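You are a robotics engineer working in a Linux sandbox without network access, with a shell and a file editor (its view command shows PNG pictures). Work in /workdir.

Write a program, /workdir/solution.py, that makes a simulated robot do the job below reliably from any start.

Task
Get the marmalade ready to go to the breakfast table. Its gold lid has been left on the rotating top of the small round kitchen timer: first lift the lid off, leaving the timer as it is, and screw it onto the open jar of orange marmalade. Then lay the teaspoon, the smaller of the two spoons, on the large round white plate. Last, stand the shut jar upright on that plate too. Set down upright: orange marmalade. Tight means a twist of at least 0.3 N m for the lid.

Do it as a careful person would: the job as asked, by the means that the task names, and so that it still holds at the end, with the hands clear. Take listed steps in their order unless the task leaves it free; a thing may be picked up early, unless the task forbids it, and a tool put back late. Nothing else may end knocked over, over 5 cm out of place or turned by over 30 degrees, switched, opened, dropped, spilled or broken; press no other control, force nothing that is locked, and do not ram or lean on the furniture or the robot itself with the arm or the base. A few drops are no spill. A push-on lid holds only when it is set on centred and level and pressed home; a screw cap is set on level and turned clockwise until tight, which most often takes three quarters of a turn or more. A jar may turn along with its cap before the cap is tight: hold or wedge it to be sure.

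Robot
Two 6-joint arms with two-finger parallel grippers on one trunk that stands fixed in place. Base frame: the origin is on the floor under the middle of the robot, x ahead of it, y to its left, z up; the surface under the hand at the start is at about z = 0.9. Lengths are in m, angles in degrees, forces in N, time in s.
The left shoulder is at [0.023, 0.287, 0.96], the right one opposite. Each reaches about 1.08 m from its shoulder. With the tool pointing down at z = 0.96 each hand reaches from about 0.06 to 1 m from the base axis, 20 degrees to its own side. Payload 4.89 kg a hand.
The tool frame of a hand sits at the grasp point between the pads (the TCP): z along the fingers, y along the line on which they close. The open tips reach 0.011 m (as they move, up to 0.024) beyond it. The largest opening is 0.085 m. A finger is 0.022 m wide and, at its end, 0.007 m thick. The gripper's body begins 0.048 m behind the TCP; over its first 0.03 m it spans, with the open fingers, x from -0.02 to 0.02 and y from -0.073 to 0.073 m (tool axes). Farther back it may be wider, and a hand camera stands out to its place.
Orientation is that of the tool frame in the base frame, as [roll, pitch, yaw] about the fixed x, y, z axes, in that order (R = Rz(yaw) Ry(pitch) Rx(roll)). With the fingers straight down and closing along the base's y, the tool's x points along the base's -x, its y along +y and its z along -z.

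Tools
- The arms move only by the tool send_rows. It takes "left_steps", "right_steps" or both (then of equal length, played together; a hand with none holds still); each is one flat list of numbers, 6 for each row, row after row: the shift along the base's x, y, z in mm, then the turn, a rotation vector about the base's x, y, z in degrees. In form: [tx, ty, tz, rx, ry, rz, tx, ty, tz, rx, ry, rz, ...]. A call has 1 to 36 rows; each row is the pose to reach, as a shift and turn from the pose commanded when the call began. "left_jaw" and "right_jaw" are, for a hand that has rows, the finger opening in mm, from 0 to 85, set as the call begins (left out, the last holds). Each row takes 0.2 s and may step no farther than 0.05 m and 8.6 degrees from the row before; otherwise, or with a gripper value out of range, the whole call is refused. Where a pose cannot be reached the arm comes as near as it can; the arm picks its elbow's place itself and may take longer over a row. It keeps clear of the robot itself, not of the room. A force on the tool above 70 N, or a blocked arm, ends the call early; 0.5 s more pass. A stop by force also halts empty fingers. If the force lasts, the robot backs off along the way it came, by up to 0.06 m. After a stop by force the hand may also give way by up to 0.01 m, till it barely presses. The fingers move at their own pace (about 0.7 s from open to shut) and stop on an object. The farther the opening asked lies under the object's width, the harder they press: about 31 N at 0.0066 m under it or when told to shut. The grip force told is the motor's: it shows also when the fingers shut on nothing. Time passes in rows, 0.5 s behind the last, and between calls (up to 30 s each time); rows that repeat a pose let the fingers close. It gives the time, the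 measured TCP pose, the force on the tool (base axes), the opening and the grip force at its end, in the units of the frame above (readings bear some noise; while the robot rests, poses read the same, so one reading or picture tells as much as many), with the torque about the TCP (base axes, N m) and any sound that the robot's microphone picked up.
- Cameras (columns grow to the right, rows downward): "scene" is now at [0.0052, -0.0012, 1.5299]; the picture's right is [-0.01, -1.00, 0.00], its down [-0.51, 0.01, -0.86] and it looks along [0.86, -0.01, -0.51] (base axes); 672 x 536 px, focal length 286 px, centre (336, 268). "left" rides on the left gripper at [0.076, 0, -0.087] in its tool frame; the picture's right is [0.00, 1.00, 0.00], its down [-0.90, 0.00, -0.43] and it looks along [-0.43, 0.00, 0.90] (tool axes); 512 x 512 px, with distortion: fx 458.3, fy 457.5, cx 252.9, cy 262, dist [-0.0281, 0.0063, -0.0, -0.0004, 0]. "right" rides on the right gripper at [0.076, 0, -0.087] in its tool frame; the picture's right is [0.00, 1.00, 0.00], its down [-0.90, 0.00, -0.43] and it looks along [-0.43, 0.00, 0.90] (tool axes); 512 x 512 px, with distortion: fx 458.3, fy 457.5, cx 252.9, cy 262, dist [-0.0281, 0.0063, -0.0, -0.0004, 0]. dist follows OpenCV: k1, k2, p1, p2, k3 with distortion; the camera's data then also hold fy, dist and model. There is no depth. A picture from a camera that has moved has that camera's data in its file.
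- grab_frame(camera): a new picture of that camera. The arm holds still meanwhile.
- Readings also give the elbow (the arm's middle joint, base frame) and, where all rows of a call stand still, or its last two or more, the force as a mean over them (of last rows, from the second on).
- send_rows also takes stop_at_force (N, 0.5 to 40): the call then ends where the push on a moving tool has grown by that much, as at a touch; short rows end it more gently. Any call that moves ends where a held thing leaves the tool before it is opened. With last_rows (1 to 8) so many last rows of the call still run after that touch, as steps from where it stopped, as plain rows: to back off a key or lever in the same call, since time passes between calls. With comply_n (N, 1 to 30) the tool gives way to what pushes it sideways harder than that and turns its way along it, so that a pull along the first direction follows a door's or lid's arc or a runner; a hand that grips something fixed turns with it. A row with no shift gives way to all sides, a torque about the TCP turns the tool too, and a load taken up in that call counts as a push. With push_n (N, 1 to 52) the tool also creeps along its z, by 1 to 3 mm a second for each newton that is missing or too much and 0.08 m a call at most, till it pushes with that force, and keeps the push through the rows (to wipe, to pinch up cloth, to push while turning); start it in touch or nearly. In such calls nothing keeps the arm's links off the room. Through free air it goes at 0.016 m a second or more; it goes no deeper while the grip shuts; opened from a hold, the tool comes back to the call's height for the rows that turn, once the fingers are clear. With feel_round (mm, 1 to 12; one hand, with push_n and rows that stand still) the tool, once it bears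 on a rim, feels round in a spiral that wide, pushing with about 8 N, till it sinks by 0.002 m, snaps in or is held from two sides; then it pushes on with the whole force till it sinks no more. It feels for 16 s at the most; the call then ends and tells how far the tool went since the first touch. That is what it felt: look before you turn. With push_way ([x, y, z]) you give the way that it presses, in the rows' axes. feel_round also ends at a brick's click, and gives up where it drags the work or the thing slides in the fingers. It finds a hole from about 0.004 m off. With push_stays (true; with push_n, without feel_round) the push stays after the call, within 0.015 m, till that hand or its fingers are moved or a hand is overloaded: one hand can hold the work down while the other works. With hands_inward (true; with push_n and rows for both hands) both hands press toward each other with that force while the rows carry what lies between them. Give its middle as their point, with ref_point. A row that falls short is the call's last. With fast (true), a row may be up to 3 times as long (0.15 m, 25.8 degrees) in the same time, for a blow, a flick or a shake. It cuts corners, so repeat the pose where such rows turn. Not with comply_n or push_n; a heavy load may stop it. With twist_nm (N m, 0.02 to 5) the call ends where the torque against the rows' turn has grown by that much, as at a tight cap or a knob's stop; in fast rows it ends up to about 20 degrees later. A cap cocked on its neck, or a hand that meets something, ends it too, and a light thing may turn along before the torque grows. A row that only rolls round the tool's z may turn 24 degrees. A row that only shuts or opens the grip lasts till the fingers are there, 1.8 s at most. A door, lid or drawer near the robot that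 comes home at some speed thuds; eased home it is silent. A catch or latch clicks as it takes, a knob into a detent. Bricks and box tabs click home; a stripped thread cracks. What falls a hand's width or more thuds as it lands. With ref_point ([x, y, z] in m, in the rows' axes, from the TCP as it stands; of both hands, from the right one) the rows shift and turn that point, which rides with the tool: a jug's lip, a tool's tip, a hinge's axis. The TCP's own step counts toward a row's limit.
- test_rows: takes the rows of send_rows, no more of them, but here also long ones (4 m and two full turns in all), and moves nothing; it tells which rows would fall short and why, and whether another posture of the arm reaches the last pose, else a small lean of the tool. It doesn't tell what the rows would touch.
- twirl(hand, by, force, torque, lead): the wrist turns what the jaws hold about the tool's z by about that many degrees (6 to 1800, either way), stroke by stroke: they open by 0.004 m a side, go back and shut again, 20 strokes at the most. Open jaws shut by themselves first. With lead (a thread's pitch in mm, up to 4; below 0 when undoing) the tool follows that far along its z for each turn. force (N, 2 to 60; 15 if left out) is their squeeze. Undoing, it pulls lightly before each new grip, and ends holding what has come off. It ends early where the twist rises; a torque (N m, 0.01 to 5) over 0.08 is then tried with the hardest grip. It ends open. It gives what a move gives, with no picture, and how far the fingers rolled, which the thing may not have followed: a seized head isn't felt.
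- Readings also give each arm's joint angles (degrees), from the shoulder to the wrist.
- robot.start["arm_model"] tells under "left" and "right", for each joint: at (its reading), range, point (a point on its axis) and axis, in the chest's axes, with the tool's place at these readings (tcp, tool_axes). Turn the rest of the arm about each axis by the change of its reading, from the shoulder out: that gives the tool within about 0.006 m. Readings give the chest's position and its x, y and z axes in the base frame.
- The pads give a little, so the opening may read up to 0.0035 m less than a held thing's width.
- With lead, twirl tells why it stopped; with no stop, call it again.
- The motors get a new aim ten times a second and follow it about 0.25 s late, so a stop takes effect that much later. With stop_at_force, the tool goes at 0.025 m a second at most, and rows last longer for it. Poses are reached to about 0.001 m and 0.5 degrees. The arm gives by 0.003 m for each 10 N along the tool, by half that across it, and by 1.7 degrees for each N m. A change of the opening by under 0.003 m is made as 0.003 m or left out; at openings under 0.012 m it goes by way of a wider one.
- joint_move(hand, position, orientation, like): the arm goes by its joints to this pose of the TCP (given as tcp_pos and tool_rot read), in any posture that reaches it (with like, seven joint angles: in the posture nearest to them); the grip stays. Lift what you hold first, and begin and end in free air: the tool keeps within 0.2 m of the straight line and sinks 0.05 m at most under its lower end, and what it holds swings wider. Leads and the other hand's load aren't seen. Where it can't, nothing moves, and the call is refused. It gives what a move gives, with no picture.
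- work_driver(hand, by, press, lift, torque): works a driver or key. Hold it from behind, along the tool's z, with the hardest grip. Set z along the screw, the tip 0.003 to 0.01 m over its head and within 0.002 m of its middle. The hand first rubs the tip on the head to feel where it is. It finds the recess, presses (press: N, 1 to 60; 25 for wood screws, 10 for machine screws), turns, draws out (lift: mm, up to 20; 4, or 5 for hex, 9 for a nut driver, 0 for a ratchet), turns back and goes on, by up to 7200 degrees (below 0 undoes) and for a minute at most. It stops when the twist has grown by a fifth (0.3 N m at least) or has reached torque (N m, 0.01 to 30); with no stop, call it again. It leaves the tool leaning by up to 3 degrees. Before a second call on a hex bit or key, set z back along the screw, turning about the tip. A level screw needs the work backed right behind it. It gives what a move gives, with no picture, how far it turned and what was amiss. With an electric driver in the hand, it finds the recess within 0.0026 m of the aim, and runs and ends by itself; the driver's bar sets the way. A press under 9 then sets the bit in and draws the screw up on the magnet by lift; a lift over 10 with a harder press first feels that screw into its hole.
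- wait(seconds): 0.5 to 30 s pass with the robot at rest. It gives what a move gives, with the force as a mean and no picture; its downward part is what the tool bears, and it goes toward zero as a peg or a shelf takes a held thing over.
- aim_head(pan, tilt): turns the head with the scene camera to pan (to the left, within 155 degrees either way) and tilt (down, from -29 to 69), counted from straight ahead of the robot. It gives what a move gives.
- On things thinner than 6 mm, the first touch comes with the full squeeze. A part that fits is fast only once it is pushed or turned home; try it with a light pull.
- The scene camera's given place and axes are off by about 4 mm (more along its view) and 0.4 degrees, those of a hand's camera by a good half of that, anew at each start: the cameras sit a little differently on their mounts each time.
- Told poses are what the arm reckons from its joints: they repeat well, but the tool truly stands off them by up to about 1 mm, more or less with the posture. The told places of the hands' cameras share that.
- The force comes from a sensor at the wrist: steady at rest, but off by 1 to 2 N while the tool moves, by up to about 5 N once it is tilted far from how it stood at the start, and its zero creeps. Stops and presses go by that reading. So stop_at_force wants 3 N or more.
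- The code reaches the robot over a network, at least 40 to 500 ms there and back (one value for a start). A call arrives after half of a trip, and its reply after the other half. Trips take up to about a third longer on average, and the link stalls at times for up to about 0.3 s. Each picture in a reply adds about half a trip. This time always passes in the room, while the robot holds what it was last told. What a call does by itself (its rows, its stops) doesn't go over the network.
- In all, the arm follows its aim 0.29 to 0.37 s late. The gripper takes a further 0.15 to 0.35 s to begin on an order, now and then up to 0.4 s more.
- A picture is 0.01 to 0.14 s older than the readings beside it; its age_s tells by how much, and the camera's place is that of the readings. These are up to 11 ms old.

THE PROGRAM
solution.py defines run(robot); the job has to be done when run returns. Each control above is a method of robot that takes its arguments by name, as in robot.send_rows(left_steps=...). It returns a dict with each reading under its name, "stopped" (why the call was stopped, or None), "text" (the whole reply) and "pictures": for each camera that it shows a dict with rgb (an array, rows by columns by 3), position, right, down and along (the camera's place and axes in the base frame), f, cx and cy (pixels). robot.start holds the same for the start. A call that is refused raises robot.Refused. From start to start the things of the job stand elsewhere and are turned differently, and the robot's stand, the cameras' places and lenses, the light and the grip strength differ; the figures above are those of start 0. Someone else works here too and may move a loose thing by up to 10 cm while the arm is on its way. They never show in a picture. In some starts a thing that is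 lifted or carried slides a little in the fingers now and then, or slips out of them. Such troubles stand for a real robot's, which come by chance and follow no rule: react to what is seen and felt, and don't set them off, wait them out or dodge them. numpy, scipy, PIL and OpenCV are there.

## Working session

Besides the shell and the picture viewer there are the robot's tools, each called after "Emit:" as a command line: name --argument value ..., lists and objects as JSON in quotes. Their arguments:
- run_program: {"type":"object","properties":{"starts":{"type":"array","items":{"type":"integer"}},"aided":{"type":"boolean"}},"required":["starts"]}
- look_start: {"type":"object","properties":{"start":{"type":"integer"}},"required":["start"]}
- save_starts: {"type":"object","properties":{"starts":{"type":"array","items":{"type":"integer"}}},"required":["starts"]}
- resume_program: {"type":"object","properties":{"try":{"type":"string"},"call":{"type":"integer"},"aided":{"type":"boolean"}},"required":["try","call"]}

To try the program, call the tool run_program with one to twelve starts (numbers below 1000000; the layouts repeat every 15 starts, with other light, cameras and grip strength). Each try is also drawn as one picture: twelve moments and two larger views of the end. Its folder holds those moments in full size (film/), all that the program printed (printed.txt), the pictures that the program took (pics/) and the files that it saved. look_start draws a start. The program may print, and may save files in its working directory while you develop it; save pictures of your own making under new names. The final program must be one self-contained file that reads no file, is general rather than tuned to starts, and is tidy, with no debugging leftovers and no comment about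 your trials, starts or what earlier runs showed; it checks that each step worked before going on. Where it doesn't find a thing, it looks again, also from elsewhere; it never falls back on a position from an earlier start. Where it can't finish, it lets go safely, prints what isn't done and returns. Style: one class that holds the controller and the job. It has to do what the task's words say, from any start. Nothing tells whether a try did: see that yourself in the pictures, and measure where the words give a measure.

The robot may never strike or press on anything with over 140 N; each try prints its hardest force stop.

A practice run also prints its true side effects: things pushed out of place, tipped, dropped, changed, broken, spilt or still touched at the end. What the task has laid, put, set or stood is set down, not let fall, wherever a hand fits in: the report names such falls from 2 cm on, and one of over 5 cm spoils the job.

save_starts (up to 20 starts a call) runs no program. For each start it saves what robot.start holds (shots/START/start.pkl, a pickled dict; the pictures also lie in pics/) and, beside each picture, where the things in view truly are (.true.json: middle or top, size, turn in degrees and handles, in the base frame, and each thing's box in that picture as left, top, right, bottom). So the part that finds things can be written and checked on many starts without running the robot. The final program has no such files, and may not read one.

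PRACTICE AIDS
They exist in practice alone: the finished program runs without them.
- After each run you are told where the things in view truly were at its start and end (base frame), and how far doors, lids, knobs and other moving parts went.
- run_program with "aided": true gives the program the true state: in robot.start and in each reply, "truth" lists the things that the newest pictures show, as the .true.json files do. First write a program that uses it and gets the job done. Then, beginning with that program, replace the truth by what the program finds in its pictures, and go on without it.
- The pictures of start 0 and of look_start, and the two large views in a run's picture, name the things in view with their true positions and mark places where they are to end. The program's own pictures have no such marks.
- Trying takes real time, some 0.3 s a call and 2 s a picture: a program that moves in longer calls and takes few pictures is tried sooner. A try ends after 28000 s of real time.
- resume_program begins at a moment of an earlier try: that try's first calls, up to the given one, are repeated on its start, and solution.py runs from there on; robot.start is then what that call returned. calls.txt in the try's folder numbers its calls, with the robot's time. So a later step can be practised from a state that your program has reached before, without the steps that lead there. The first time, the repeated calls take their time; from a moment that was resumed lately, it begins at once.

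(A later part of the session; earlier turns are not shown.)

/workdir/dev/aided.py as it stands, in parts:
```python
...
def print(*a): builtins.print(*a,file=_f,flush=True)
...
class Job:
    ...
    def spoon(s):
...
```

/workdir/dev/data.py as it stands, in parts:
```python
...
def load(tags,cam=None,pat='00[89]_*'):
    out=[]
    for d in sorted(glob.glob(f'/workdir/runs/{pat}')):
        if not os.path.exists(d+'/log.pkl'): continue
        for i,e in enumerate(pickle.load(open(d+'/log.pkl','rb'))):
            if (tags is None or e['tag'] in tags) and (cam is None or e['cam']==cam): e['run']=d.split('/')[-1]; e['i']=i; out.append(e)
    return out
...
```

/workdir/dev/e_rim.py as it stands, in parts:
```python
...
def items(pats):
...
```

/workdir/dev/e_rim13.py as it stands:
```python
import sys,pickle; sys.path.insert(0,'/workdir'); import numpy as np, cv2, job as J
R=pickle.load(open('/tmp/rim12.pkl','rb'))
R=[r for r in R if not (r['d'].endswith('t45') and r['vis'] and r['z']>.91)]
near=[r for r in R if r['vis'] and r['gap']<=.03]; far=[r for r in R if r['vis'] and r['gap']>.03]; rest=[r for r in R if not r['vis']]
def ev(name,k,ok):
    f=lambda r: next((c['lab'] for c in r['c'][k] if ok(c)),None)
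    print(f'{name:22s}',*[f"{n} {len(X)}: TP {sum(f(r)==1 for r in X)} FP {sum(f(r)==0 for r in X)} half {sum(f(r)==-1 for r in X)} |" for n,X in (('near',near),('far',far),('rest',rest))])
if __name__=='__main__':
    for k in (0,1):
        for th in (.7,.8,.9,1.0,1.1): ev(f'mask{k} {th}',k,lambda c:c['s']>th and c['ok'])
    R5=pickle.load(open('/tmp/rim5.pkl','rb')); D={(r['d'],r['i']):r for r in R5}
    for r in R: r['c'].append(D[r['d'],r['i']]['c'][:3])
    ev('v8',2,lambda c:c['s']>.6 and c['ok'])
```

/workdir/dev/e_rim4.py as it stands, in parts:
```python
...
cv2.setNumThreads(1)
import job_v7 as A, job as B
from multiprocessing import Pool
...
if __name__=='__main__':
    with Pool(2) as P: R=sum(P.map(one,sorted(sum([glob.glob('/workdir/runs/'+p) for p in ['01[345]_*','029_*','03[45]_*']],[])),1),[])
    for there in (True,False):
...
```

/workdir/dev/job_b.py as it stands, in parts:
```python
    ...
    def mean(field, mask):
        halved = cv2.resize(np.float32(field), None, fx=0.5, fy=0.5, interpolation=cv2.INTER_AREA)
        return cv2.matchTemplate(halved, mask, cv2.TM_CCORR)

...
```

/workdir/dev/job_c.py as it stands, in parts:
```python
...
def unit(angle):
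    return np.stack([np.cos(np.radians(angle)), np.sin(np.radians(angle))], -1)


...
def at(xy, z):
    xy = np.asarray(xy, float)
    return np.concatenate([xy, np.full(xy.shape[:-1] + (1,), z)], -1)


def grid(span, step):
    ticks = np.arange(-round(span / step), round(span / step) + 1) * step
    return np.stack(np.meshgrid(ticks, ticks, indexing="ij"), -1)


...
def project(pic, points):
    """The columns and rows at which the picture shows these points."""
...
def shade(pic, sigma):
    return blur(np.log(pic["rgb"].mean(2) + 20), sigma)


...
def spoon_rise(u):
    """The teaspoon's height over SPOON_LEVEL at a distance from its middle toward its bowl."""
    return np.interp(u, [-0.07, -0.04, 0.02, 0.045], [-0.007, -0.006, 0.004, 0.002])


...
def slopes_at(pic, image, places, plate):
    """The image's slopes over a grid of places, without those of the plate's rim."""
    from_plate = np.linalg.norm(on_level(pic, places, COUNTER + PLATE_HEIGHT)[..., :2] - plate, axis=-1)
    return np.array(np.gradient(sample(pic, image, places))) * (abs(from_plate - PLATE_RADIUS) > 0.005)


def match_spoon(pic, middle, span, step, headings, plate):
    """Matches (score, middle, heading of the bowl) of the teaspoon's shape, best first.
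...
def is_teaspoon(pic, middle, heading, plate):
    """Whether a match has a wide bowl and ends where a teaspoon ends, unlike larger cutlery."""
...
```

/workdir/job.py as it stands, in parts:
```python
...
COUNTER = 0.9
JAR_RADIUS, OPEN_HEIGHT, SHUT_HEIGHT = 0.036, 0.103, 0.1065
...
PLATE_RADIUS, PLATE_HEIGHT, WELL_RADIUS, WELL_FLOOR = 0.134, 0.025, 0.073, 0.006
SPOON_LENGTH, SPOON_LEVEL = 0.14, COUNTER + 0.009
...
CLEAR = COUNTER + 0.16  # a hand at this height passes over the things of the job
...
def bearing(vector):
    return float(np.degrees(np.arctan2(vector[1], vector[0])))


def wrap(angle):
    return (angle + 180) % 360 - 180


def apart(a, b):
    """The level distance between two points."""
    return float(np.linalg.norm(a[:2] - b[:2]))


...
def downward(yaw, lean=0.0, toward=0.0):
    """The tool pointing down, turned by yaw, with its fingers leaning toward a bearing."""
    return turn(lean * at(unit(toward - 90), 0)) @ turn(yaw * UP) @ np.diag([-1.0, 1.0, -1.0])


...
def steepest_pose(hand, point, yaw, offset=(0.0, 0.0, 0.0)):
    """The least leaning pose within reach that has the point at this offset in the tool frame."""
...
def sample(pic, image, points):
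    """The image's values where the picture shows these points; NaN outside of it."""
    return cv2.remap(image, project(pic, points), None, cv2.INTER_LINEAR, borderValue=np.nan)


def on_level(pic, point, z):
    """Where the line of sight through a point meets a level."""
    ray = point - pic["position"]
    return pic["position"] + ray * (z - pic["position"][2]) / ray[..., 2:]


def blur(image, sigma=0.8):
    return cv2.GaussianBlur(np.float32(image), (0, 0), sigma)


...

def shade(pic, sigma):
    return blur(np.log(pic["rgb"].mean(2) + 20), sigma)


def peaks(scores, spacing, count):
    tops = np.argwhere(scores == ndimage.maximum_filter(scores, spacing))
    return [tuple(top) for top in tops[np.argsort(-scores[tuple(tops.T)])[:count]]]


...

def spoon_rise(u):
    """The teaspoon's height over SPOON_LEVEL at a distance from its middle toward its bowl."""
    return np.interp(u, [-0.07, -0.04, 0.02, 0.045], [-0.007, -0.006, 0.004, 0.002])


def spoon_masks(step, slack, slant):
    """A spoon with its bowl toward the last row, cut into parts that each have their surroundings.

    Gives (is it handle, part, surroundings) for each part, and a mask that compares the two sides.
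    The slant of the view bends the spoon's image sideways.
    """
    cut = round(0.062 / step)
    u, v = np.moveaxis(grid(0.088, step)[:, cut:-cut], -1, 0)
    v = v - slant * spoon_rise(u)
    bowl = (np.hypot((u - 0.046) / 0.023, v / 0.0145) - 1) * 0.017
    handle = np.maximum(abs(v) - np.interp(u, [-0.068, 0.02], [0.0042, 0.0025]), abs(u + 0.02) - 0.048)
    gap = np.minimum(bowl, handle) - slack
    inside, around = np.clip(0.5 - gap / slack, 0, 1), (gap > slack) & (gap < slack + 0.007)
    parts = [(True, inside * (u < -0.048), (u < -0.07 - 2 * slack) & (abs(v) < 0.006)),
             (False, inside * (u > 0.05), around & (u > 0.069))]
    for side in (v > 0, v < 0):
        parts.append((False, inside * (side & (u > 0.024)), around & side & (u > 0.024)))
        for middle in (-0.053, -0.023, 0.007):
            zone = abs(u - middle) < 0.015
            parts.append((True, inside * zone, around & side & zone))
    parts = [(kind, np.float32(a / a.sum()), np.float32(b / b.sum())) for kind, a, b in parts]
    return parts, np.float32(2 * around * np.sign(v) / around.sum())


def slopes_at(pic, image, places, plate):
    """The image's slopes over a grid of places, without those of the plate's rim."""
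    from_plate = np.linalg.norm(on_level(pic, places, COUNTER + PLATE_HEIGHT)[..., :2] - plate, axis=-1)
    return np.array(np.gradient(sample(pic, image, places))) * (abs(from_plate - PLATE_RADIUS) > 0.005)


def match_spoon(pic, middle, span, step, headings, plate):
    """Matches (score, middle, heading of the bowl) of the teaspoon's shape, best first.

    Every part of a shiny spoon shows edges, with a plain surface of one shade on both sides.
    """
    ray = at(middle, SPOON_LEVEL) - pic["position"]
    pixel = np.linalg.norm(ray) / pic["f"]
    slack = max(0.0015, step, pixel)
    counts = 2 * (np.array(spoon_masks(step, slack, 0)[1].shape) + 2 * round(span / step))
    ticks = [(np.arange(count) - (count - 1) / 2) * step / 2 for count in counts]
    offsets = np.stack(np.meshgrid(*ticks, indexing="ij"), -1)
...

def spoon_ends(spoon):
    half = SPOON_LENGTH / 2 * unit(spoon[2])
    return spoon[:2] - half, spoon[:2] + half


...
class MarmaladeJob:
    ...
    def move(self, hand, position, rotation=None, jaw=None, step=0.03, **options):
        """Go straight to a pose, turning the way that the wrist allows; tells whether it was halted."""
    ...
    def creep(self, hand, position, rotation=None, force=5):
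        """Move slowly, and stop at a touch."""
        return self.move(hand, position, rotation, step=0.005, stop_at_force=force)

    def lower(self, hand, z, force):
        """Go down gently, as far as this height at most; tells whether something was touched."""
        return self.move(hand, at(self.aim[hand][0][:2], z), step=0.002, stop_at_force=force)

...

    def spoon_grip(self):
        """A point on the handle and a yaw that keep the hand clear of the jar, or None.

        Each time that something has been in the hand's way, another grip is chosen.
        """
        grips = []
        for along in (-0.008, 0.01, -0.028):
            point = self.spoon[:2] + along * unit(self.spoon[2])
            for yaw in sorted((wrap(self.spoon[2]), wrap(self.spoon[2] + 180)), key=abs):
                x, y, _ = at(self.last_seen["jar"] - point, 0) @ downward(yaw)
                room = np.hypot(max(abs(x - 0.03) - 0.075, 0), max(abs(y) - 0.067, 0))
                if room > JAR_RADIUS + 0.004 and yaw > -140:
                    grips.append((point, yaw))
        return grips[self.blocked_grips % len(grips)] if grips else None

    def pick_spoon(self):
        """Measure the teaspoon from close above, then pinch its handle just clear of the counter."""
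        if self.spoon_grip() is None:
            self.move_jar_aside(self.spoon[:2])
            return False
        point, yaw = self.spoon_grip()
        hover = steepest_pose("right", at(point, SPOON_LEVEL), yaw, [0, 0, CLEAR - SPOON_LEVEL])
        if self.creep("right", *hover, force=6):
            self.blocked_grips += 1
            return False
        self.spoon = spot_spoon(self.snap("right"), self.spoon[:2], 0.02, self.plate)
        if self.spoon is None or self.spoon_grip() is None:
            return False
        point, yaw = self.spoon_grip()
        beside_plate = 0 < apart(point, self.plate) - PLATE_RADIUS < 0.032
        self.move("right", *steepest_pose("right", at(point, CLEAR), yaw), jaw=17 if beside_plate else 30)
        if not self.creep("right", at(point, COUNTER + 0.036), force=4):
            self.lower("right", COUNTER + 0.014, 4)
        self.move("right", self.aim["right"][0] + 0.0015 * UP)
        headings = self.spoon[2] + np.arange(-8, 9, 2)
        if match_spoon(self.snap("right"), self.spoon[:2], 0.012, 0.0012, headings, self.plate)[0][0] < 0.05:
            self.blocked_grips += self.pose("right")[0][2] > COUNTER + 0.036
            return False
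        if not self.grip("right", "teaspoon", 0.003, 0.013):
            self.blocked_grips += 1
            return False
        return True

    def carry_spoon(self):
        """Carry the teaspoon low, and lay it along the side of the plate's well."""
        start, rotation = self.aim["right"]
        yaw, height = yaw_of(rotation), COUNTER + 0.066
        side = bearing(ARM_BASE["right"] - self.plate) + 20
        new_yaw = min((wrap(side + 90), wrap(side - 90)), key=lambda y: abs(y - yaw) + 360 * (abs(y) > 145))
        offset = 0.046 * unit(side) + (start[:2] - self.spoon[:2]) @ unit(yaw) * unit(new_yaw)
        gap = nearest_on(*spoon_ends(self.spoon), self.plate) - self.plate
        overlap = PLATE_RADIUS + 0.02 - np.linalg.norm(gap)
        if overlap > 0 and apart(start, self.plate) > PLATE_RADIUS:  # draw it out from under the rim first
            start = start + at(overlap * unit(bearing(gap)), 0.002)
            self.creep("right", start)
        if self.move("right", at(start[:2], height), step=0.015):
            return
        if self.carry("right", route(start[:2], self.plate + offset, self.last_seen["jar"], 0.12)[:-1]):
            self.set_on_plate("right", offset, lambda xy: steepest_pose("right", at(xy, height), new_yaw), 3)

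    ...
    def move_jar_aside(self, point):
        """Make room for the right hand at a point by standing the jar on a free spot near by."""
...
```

View /workdir/dev/rim.png

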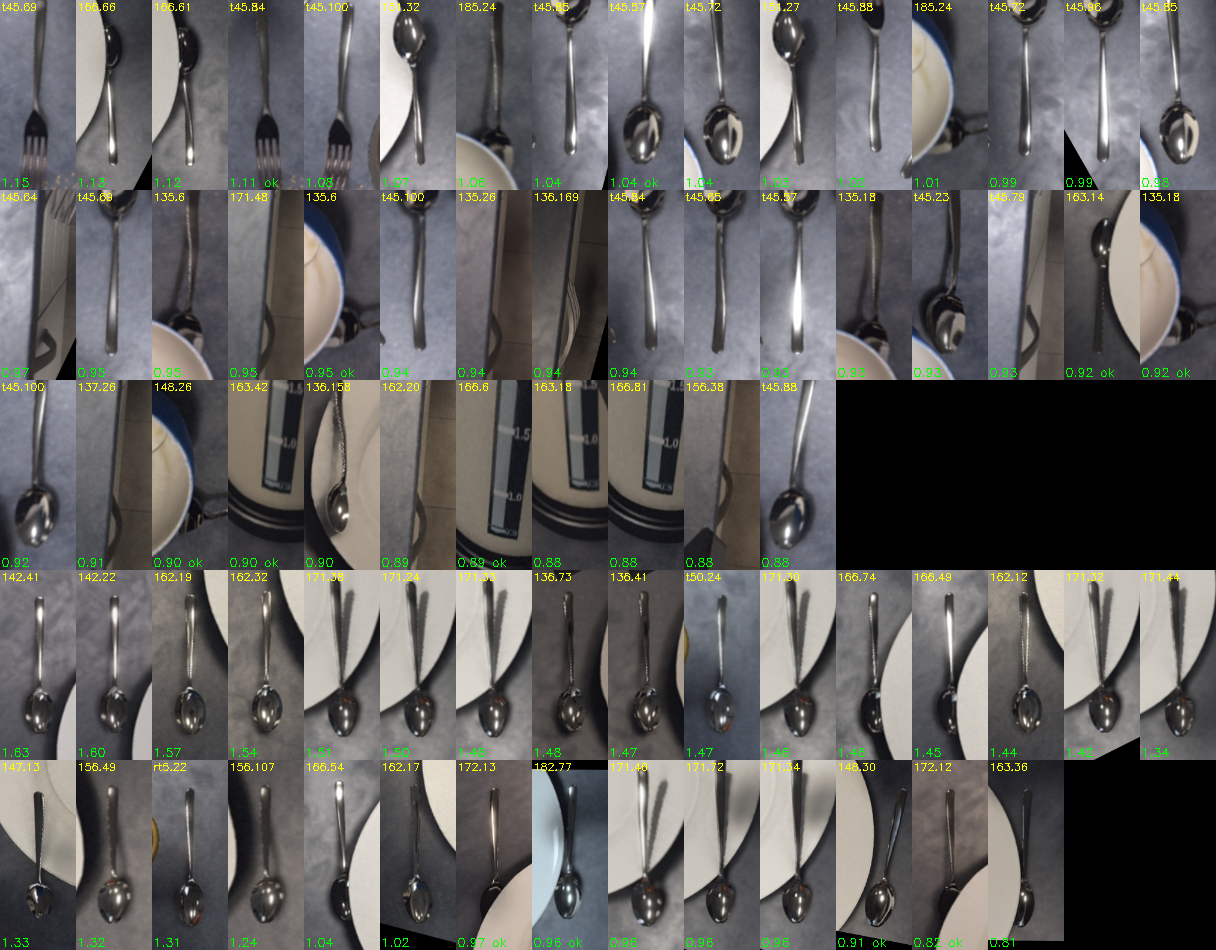

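```bash
cd /workdir; cat > dev/e_rim15.py <<'EOF'
import sys,pickle,glob; sys.path.insert(0,'/workdir'); sys.path.insert(0,'/workdir/dev')
import numpy as np, cv2
cv2.setNumThreads(1)
import job_c as B
from multiprocessing import Pool
def jobs():
    for d in sorted(glob.glob('/workdir/runs/0*')):
        try: L=pickle.load(open(d+'/log.pkl','rb'))
        except Exception: continue
        seen=set()
        for i,e in enumerate(L):
            if e['cam']=='scene' or 'dinner plate' not in e['truth']: continue
            p=e['pic']; p['position']=np.array(p['position'])
            if p['position'][2]<1.1: continue
            for n in ('spoon','fork'):
                t=e['truth'].get(n)
                if not t: continue
                c=np.array(t['centre']); key=(n,tuple(np.round(p['position']/0.04)))
                px=B.project(p,np.array([B.at(c[:2]+s*0.07*B.unit(t['yaw']),c[2]) for s in (-1,1)]))
                if key in seen or not (np.all(px>0) and np.all(px<512)): continue
                seen.add(key); yield d[-12:],i,n,p,c,t['yaw'],np.array(e['truth']['dinner plate']['centre'][:2])
def one(j):
    d,i,n,p,c,yaw,pl=j; o=[]
    for flip in (0,180):
        _,xy,h=B.match_spoon(p,c[:2],0.06,0.003,yaw+flip+np.arange(-10,11,5),pl)[0]
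        s,xy,h=B.match_spoon(p,xy,0.008,0.0012,h+np.arange(-4,5),pl)[0]
        offsets = B.grid(0.095, 0.0006)[:,95:-95]; u=offsets[...,0]
        places = np.dstack([xy + offsets @ B.unit(np.array([h,h+90])), B.SPOON_LEVEL + B.spoon_rise(u)])
        o.append(dict(d=d,i=i,n=n,flip=flip,lab=0,s=s,ok=B.is_teaspoon(p,xy,h,pl),dist=np.linalg.norm(p['position']-c),rgb=cv2.remap(p['rgb'],B.project(p,places),None,cv2.INTER_LINEAR),sl=np.float16(B.slopes_at(p,B.shade(p,0.7),places,pl))))
    return o
if __name__=='__main__':
    I=list(jobs()); print(len(I))
    with Pool(2) as P: R=sum(P.map(one,I,8),[])
    pickle.dump(R,open('/tmp/rim15.pkl','wb'))
    for n in ('spoon','fork'):
        for f in (0,180):
            X=[r for r in R if r['n']==n and r['flip']==f]; print(n,f,len(X),np.sort([r['s'] for r in X])[::-1][:8].round(2),'ok:',np.sort([r['s'] for r in X if r['ok']])[::-1][:8].round(2))
EOF
time python3 dev/e_rim15.py
```

```text
340
spoon 0 239 [1.15 1.12 1.11 1.08 1.04 1.03 1.02 1.02] ok: [1.04 1.02 1.02 1.   0.99 0.98 0.98 0.98]
spoon 180 239 [1.02 1.02 1.02 1.02 1.01 0.99 0.98 0.98] ok: [0.96 0.95 0.94 0.94 0.9  0.9  0.85 0.83]
fork 0 101 [1.25 1.18 1.16 1.15 1.13 1.11 1.11 1.09] ok: [1.11 1.   0.95 0.93 0.86 0.77 0.74 0.31]
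fork 180 101 [1.05 1.02 0.99 0.93 0.89 0.88 0.86 0.85] ok: [0.68 0.65 0.56]
real	2m0.314s
user	3m46.718s
sys	0m1.808s
```

```bash
cd /workdir; cat > dev/e_rim16.py <<'EOF'
import sys; sys.path.insert(0,'/workdir/dev')
from e_rim13 import *
N=pickle.load(open('/tmp/rim15.pkl','rb'))
u,v=np.moveaxis(J.grid(0.095,0.0006)[:,95:-95],-1,0)
def feats(c):
    s=np.nan_to_num(np.clip(3.3*np.float32(c['sl'][1]),-.35,.35))
    one=lambda m: abs(s[m]).mean()+.03
    two=lambda m: abs(s[m]).mean()-abs(s[m].mean())+.03
    z=lambda a,w=0.008: abs(u-a)<w
    bes=lambda a,f,cb: cb([f(z(a)&(abs(v-k)<0.005)) for k in (-.023,.023)])
    c['F']=dict(s=c['s'],wide=np.log(one(z(.046)&(abs(v)>=.009)&(abs(v)<.015))/bes(.046,one,np.min)),
      o1=max(0,np.log(two(z(-.084)&(abs(v)<.007))/bes(-.084,two,np.mean))),o2=max(0,np.log(two(z(.084)&(abs(v)<.012))/bes(.084,two,np.mean))),
      e1=np.log(two(z(-.058,.01)&(abs(v)<.0057))/two((u<-.073)&(u>-.088)&(abs(v)<.006))),e2=np.log(two((u>.05)&(u<.068)&(abs(v)<.011))/two((u>.072)&(u<.08)&(abs(v)<.011))))
allc=[c for r in R for c in r['c'][1]]
for c in allc+N: feats(c)
P=[c for r in near+far for c in r['c'][1] if c['lab']==1]; Pn=[c for r in near for c in r['c'][1] if c['lab']==1]; Pf=[c for r in far for c in r['c'][1] if c['lab']==1]
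Ng=[c for c in allc if c['lab']==0]+N
def rule(name,f):
    g=lambda X: np.array([f(**c['F']) for c in X]); n=np.sort(g(Ng))[::-1]
    print(f'{name:26s} neg',n[[0,1,2,5,10]].round(2),'far',np.sort(g(Pf))[[0,1,2,10]].round(2),'near',np.percentile(g(Pn),[5,10,20,50]).round(2),'near>max',(g(Pn)>n[0]).sum(),'>max+.1',(g(Pn)>n[0]+.1).sum(),len(Pn))
rule('s',lambda s,**k:s)
for w in (.2,.4,.7):
    rule(f's-{w}(o1+o2)',lambda s,o1,o2,**k:s-w*(o1+o2))
    rule(f's+{w}margin',lambda s,o1,o2,wide,**k:s+w*(wide-o1-o2))
    rule(f's+{w}min(e)',lambda s,e1,e2,**k:s+w*min(e1,e2))
    rule(f's+{w}e1',lambda s,e1,**k:s+w*e1)
    rule(f's+{w}(e1+e2)/2',lambda s,e1,e2,**k:s+w*(e1+e2)/2)
    rule(f's+{w}(e1+wide)/2',lambda s,e1,wide,**k:s+w*(e1+wide)/2)
EOF
python3 dev/e_rim16.py
```

```text
s                          neg [1.25 1.18 1.16 1.15 1.11] far [1.06 1.07 1.13 1.31] near [1.02 1.15 1.31 1.47] near>max 148 >max+.1 129 175
s-0.2(o1+o2)               neg [1.17 1.11 1.1  1.03 0.99] far [0.95 0.95 1.01 1.28] near [0.98 1.09 1.27 1.44] near>max 151 >max+.1 139 175
s+0.2margin                neg [1.47 1.43 1.42 1.29 1.24] far [1.14 1.21 1.23 1.54] near [1.25 1.34 1.52 1.7 ] near>max 144 >max+.1 126 175
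s+0.2min(e)                neg [1.4  1.36 1.35 1.33 1.25] far [1.17 1.17 1.19 1.56] near [1.21 1.33 1.54 1.75] near>max 155 >max+.1 143 175
s+0.2e1                    neg [1.5  1.41 1.38 1.36 1.3 ] far [1.26 1.26 1.36 1.6 ] near [1.22 1.38 1.56 1.77] near>max 143 >max+.1 126 175
s+0.2(e1+e2)/2             neg [1.45 1.41 1.38 1.34 1.29] far [1.21 1.22 1.28 1.59] near [1.25 1.37 1.58 1.78] near>max 152 >max+.1 143 175
s+0.2(e1+wide)/2           neg [1.56 1.44 1.43 1.41 1.34] far [1.26 1.28 1.37 1.58] near [1.23 1.38 1.55 1.75] near>max 139 >max+.1 118 175
s-0.4(o1+o2)               neg [1.16 1.09 1.04 1.01 0.98] far [0.78 0.83 0.95 1.25] near [0.91 1.04 1.21 1.39] near>max 145 >max+.1 128 175
s+0.4margin                neg [1.8  1.71 1.71 1.49 1.47] far [1.22 1.29 1.39 1.71] near [1.39 1.54 1.67 1.93] near>max 120 >max+.1 98 175
s+0.4min(e)                neg [1.55 1.55 1.55 1.52 1.45] far [1.26 1.26 1.27 1.81] near [1.39 1.49 1.74 2.03] near>max 155 >max+.1 148 175
s+0.4e1                    neg [1.76 1.7  1.62 1.58 1.53] far [1.46 1.46 1.59 1.85] near [1.39 1.61 1.77 2.07] near>max 142 >max+.1 126 175
s+0.4(e1+e2)/2             neg [1.66 1.64 1.62 1.55 1.52] far [1.36 1.36 1.43 1.85] near [1.47 1.58 1.84 2.07] near>max 155 >max+.1 146 175
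s+0.4(e1+wide)/2           neg [1.87 1.77 1.72 1.67 1.61] far [1.46 1.48 1.62 1.86] near [1.46 1.62 1.78 2.05] near>max 127 >max+.1 106 175
s-0.7(o1+o2)               neg [1.15 1.06 1.01 0.99 0.96] far [0.52 0.66 0.86 1.19] near [0.78 0.95 1.12 1.35] near>max 131 >max+.1 108 175
s+0.7margin                neg [2.3  2.29 2.14 1.96 1.83] far [1.34 1.41 1.63 1.97] near [1.51 1.76 1.97 2.26] near>max 81 >max+.1 62 175
s+0.7min(e)                neg [1.92 1.85 1.85 1.82 1.74] far [1.36 1.41 1.43 2.12] near [1.62 1.76 2.06 2.43] near>max 151 >max+.1 143 175
s+0.7e1                    neg [2.14 2.14 2.04 1.96 1.94] far [1.74 1.75 1.95 2.21] near [1.66 1.95 2.1  2.52] near>max 137 >max+.1 122 175
s+0.7(e1+e2)/2             neg [1.99 1.96 1.96 1.9  1.87] far [1.57 1.59 1.65 2.25] near [1.76 1.95 2.24 2.51] near>max 155 >max+.1 150 175
s+0.7(e1+wide)/2           neg [2.33 2.26 2.15 2.12 2.04] far [1.75 1.79 1.98 2.25] near [1.77 1.96 2.13 2.48] near>max 111 >max+.1 101 175
```

```bash
cd /workdir && python3 - <<'EOF'
s=open('job.py').read()
def rep(a,b):
    global s
    assert s.count(a)==1,(a,s.count(a)); s=s.replace(a,b)
a=s.index('def spoon_masks('); b=s.index('def spoon_ends(')
s=s[:a]+'''def spoon_masks(step, slack, slant):
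    """The handle and the bowl of a spoon that points to the last row, each as a list of masks.

    The masks come in pairs, a part and its surroundings, and the end comes first.
    The slant of the view bends the spoon's image sideways.
    """
    cut = round(0.062 / step)
    u, v = np.moveaxis(grid(0.088, step)[:, cut:-cut], -1, 0)
    v = v - slant * np.interp(u, [-0.07, -0.04, 0.02, 0.045], [-0.007, -0.006, 0.004, 0.002])
    off_bowl = (np.hypot((u - 0.046) / 0.023, v / 0.0145) - 1) * 0.017
    off_handle = np.maximum(abs(v) - np.interp(u, [-0.068, 0.02], [0.0042, 0.0025]), abs(u + 0.02) - 0.048)
    gap = np.minimum(off_bowl, off_handle) - slack
    inside, around = np.clip(0.5 - gap / slack, 0, 1), (gap > slack) & (gap < slack + 0.007)
    handle = [inside * (u < -0.048), (u < -0.07 - 2 * slack) & (abs(v) < 0.006)]
    bowl = [inside * (u > 0.05), around & (u > 0.069)]
    for side in (v > 0, v < 0):
        bowl += [inside * (side & (u > 0.024)), around & side & (u > 0.024)]
        for middle in (-0.053, -0.023, 0.007):
            zone = abs(u - middle) < 0.015
            handle += [inside * zone, around & side & zone]
    return [[np.float32(mask / mask.sum()) for mask in masks] for masks in (handle, bowl)]


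def contrasts(slopes, masks):
    """How much more texture each part has than its surroundings, at every shift of the masks.

    Texture is the mean size of the slopes less the size of their mean, so a mere step has none.
    """
    fields = np.nan_to_num(np.linalg.norm(slopes, axis=0), nan=0.17), *np.nan_to_num(slopes)
    halved = [cv2.resize(np.float32(f), None, fx=0.5, fy=0.5, interpolation=cv2.INTER_AREA) for f in fields]
    size, *mean = np.array([[cv2.matchTemplate(f, mask, cv2.TM_CCORR) for mask in masks] for f in halved])
    texture = size - np.linalg.norm(mean, axis=0) + 0.03
    return np.log(texture[::2] / texture[1::2])


def match_spoon(pic, middle, span, step, headings, plate):
    """Matches (score, middle, heading of the bowl) of the teaspoon's shape, best first.

    Every part of a shiny spoon stands out, and unlike larger cutlery it ends where the masks end.
    The plate's rim is left out.
    """
    ray = at(middle, SPOON_LEVEL) - pic["position"]
    pixel = np.linalg.norm(ray) / pic["f"]
    image = blur(np.log(pic["rgb"].mean(2) + 20), max(0.7, 0.4 * step / pixel))
    slack = max(0.0015, step, pixel)
    counts = 2 * (np.array(spoon_masks(step, slack, 0)[0][0].shape) + 2 * round(span / step))
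    ticks = [(np.arange(count) - (count - 1) / 2) * step / 2 for count in counts]
    offsets = np.stack(np.meshgrid(*ticks, indexing="ij"), -1)
    matches = []
    for heading in headings:
        axes = unit(np.array([heading, heading + 90]))
        places = at(middle + offsets @ axes, SPOON_LEVEL)
        from_plate = np.linalg.norm(on_level(pic, places, COUNTER + PLATE_HEIGHT)[..., :2] - plate, axis=-1)
        gain = 4 * max(pixel, 0.001) / step * (abs(from_plate - PLATE_RADIUS) > 0.005)
        slopes = np.clip(gain * np.gradient(sample(pic, image, places)), -0.35, 0.35)
        handle_masks, bowl_masks = spoon_masks(step, slack, ray[:2] @ axes[1] / abs(ray[2]))
        handle, bowl = contrasts(slopes[1:], handle_masks), contrasts(slopes, bowl_masks)
        ranked = np.sort(np.vstack([handle, bowl]), 0)
        scores = (ranked.mean(0) + ranked[:2].mean(0) + (handle[0] + bowl[0]) / 2) / 3
        matches += [(float(scores[top]), middle + grid(span, step)[top] @ axes, float(heading))
                    for top in peaks(scores, 15, 2)]
    return sorted(matches, key=lambda match: -match[0])


def find_spoons(pic, middle, span, plate, count):
    """The best matches of the teaspoon's shape at different places, best first."""
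    found = []
    for _, place, heading in match_spoon(pic, middle, span, 0.003, range(0, 360, 5), plate):
        if len(found) < count and all(apart(place, match[1]) > 0.05 for match in found):
            found.append(match_spoon(pic, place, 0.008, 0.0012, heading + np.arange(-4, 5), plate)[0])
    return sorted(found, key=lambda match: -match[0])


def spot_spoon(pic, near, span, plate):
    """The teaspoon's middle and the heading of its bowl, as (x, y, heading), or None."""
    score, middle, heading = find_spoons(pic, near, span, plate, 3)[0]
    return np.append(middle, heading) if score > 1.15 else None


'''+s[b:]
a=s.index('def spoon_rise('); b=s.index('def spoon_masks(')
s=s[:a]+s[b:]
rep('''def shade(pic, sigma):
    return blur(np.log(pic["rgb"].mean(2) + 20), sigma)


''','')
a=s.index('    def spoon_grip(self):'); b=s.index('    def pick_spoon(self):')
s=s[:a]+'''    def clear_yaws(self, point):
        """The yaws along the teaspoon at which the right hand, at this point, is clear of the jar."""
        def room(yaw):
            x, y, _ = at(self.last_seen["jar"] - point, 0) @ downward(yaw)
            return np.hypot(max(abs(x - 0.03) - 0.075, 0), max(abs(y) - 0.067, 0)) - JAR_RADIUS
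        yaws = sorted((wrap(self.spoon[2]), wrap(self.spoon[2] + 180)), key=abs)
        return [yaw for yaw in yaws if yaw > -140 and room(yaw) > 0.004]

    def spoon_grip(self):
        """A point on the handle and a yaw, or None; another each time that something was in the way."""
        points = [self.spoon[:2] + along * unit(self.spoon[2]) for along in (-0.008, 0.01, -0.028)]
        grips = [(point, yaw) for point in points for yaw in self.clear_yaws(point)]
        return grips[self.blocked_grips % len(grips)] if grips else None

'''+s[b:]
rep('''        beside_plate = 0 < apart(point, self.plate) - PLATE_RADIUS < 0.032
        self.move("right", *steepest_pose("right", at(point, CLEAR), yaw), jaw=17 if beside_plate else 30)
''','''        finger = min(apart(point + side * unit(yaw + 90), self.plate) for side in (-0.025, 0.025))
        if finger < PLATE_RADIUS + 0.008 and apart(point, self.plate) > PLATE_RADIUS - 0.004:
            self.slide_spoon_out()
            return False
        self.move("right", *steepest_pose("right", at(point, CLEAR), yaw), jaw=30)
''')
rep('''    def carry_spoon(self):''','''    def slide_spoon_out(self):
        """Slide the teaspoon away from the plate's rim, with the fingertips on its outer end."""
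        outward = unit(bearing(self.spoon[:2] - self.plate))
        ends = [self.spoon[:2] + along * unit(self.spoon[2]) + 0.002 * outward for along in (-0.056, 0.048)]
        point = max(ends, key=lambda end: apart(end, self.plate))
        goal = point + 0.035 * outward
        if not self.clear_yaws(goal):
            self.move_jar_aside(goal)
            return
        self.move("right", *steepest_pose("right", at(point, CLEAR), self.clear_yaws(goal)[0]), jaw=0)
        on_rim = self.creep("right", at(point, COUNTER + 0.04), force=4)
        if not on_rim and self.lower("right", COUNTER + 0.014, 4):
            self.move("right", at(goal, self.aim["right"][0][2]), step=0.004, push_n=3)

    def carry_spoon(self):''')
open('job.py','w').write(s)
EOF
awk 'length>110' job.py; cat > dev/e_sp4.py <<'EOF'
import sys,pickle,glob,time; sys.path.insert(0,'/workdir'); sys.path.insert(0,'/workdir/dev')
import numpy as np, cv2
cv2.setNumThreads(1)
import job as B
from e_rim import items
from e_rim15 import jobs
from multiprocessing import Pool
def patch(p,xy,h):
    o=B.grid(0.095,0.001)[:,57:-57]; return cv2.remap(p['rgb'],B.project(p,B.at(xy+o@B.unit(np.array([h,h+90])),B.SPOON_LEVEL)),None,cv2.INTER_LINEAR)
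def one(it):
    d,i,p,c,yaw,tilt,pl,vis=it
    pl=pl+np.random.default_rng(i).normal(0,0.0015,2)
    tr=B.on_level(p,c,B.SPOON_LEVEL)[:2]
    ax=np.array([p['right'],p['down'],p['along']]); ray=ax.T@np.array([0,-0.13,1]); mid=B.on_level(p,p['position']+ray,0.9)[:2]
    s,xy,h=B.find_spoons(p,mid,0.14,pl,3)[0]
    dist=B.apart(xy,tr); lab=1 if dist<0.015 and abs(B.wrap(h-yaw))<25 else (0 if dist>0.06 else -1)
    gap=min(abs(B.apart(c[:2]+k*B.unit(yaw),pl)-0.134) for k in np.linspace(-.07,.07,15))
    vis=vis and abs(tr-mid).max()<0.14 and not (d.endswith('t45') and c[2]>.91)
    return dict(d=d,i=i,set='rest' if not vis else 'near' if gap<=.03 else 'far',lab=lab,s=s,dist=dist,dh=B.wrap(h-yaw),rgb=patch(p,xy,h))
def big(j):
    d,i,n,p,c,yaw,pl=j
    _,xy,h=B.match_spoon(p,c[:2],0.06,0.003,np.r_[yaw+np.arange(-10,11,5),yaw+180+np.arange(-10,11,5)],pl)[0]
    s,xy,h=B.match_spoon(p,xy,0.008,0.0012,h+np.arange(-4,5),pl)[0]
    return dict(d=d,i=i,set=n,lab=0,s=s,rgb=patch(p,xy,h))
if __name__=='__main__':
    with Pool(2) as P: R=P.map(big,list(jobs()),8)+P.map(one,list(items(['01[345]_*','029_*','03[4567]_*'])),8)
    pickle.dump(R,open('/tmp/sp4.pkl','wb'))
EOF
sed -e 's/import job_v7 as A, job as B/import job_v7 as A, job as B/' -e "s/'01\[345\]_\*','029_\*','03\[45\]_\*'/'01[345]_*','029_*','03[4567]_*'/" -i dev/e_rim4.py; rm -f /tmp/sp4.pkl; time python3 dev/e_rim4.py; nohup python3 dev/e_sp4.py > /tmp/sp4.log 2>&1 &
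```

```text
True 109
[[0.06 0.16 0.18 0.19 0.19 0.2  0.21 0.21 0.22 0.22 0.24 0.24 0.24 0.24]
 [0.39 0.4  0.41 0.46 0.46 0.47 0.47 0.47 0.48 0.48 0.49 0.52 0.52 0.53]]
False 18
[[ 0.07 -0.1  -0.16 -0.18  0.   -0.21 -0.   -0.03  0.    0.13 -0.13  0.1
  -0.18  0.39  0.26 -0.07 -0.06 -0.2 ]
 [-0.04  0.03 -0.04  0.01  0.08 -0.05  0.07  0.14  0.27  0.76 -0.21  0.1
  -0.04  0.66  0.78 -0.07  0.06 -0.01]]
[[(0, 3), (0, 5)], [(0, 3), (0, 5)], [(-1, 2), (0, 5)], [(0, 1), (0, 5)], [(0, 2), (0, 5)], [(0, 2), (0, 5)], [(0, 2), (0, 5)], [(0, 1), (0, 5)], [(0, 2), (0, 5)], [(1, 2), (0, 5)], [(0, 2), (0, 5)], [(0, 3), (0, 5)], [(0, 4), (0, 5)], [(0, 4), (0, 5)], [(1, 3), (0, 5)], [(0, 3), (0, 5)], [(-1, 2), (1, 5)], [(0, 3), (0, 5)], [(0, 2), (0, 5)], [(0, 2), (0, 5)], [(1, 3), (0, 5)], [(1, 2), (0, 5)], [(0, 4), (0, 5)], [(0, 2), (0, 5)], [(0, 3), (0, 5)], [(0, 3), (0, 5)], [(0, 3), (0, 5)], [(0, 2), (0, 5)], [(-1, 1), (0, 5)], [(0, 3), (0, 5)], [(1, 3), (0, 5)], [(0, 2), (0, 5)]]
real	3m13.989s
user	6m7.412s
sys	0m14.321s
```

```bash
cd /workdir; sed -i 's/headings, self.plate)\[0\]\[0\] < 0.05:/headings, self.plate)[0][0] < 0.2:/' job.py; for i in $(seq 57); do [ -f /tmp/sp4.pkl ] && break; sleep 10; done; cat /tmp/sp4.log
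```

```text
(no output)
```

```bash
cd /workdir; for i in $(seq 55); do [ -f /tmp/sp4.pkl ] && break; sleep 10; done; sleep 2; cat > dev/e_sp5.py <<'EOF'
import pickle,numpy as np,cv2
R=pickle.load(open('/tmp/sp4.pkl','rb'))
for n in ('spoon','fork','rest','near','far'):
    X=[r for r in R if r['set']==n]; t=np.sort([r['s'] for r in X if r['lab']==1]); f=np.sort([r['s'] for r in X if r['lab']!=1])[::-1]
    print(n,len(X),'true',len(t),t[:12].round(2),[(t>th).sum() for th in (1.0,1.05,1.1,1.15,1.2)],'false',f[:8].round(2))
X=[r for r in R if r['set']=='far' and r['lab']==1]; print('pos',np.percentile([r['dist'] for r in X],[50,90,100]).round(4),'ang',np.percentile([abs(r['dh']) for r in X],[50,90,100]))
T=[]
for grp in (sorted([r for r in R if r['lab']!=1],key=lambda r:-r['s'])[:17],sorted([r for r in R if r['set']=='far'],key=lambda r:r['s'])[:17],sorted([r for r in R if r['set']=='near'],key=lambda r:r['s'])[:34]):
    for r in grp:
        im=r['rgb'].copy(); cv2.putText(im,f"{r['d'][-3:]}.{r['i']}",(1,10),0,0.35,(255,255,0)); cv2.putText(im,f"{r['s']:.2f} {r['lab']}",(1,186),0,0.4,(0,255,0)); T.append(im)
cv2.imwrite('dev/rim.png',np.vstack([np.hstack(T[k:k+17]) for k in range(0,len(T),17)])[...,::-1])
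EOF
python3 dev/e_sp5.py
```

```text
spoon 239 true 0 [] [np.int64(0), np.int64(0), np.int64(0), np.int64(0), np.int64(0)] false [1.19 1.13 1.13 1.12 1.12 1.11 1.11 1.1 ]
fork 101 true 0 [] [np.int64(0), np.int64(0), np.int64(0), np.int64(0), np.int64(0)] false [1.15 1.15 1.1  1.1  1.07 1.07 1.06 1.05]
rest 315 true 21 [0.44 0.63 0.74 0.76 0.78 0.8  0.86 0.86 0.92 0.98 1.01 1.01] [np.int64(11), np.int64(9), np.int64(8), np.int64(6), np.int64(4)] false [1.14 1.12 1.09 1.08 1.06 1.06 1.04 1.03]
near 192 true 177 [0.73 0.8  0.85 0.86 0.86 0.91 0.96 1.01 1.01 1.03 1.04 1.05] [np.int64(170), np.int64(166), np.int64(161), np.int64(158), np.int64(153)] false [1.24 1.19 1.19 1.15 0.97 0.96 0.96 0.94]
far 291 true 289 [1.01 1.19 1.26 1.27 1.27 1.28 1.3  1.3  1.3  1.31 1.31 1.31] [np.int64(289), np.int64(288), np.int64(288), np.int64(288), np.int64(287)] false [1.06 1.  ]
pos [0.0029 0.0052 0.0078] ang [1. 2. 5.]
```

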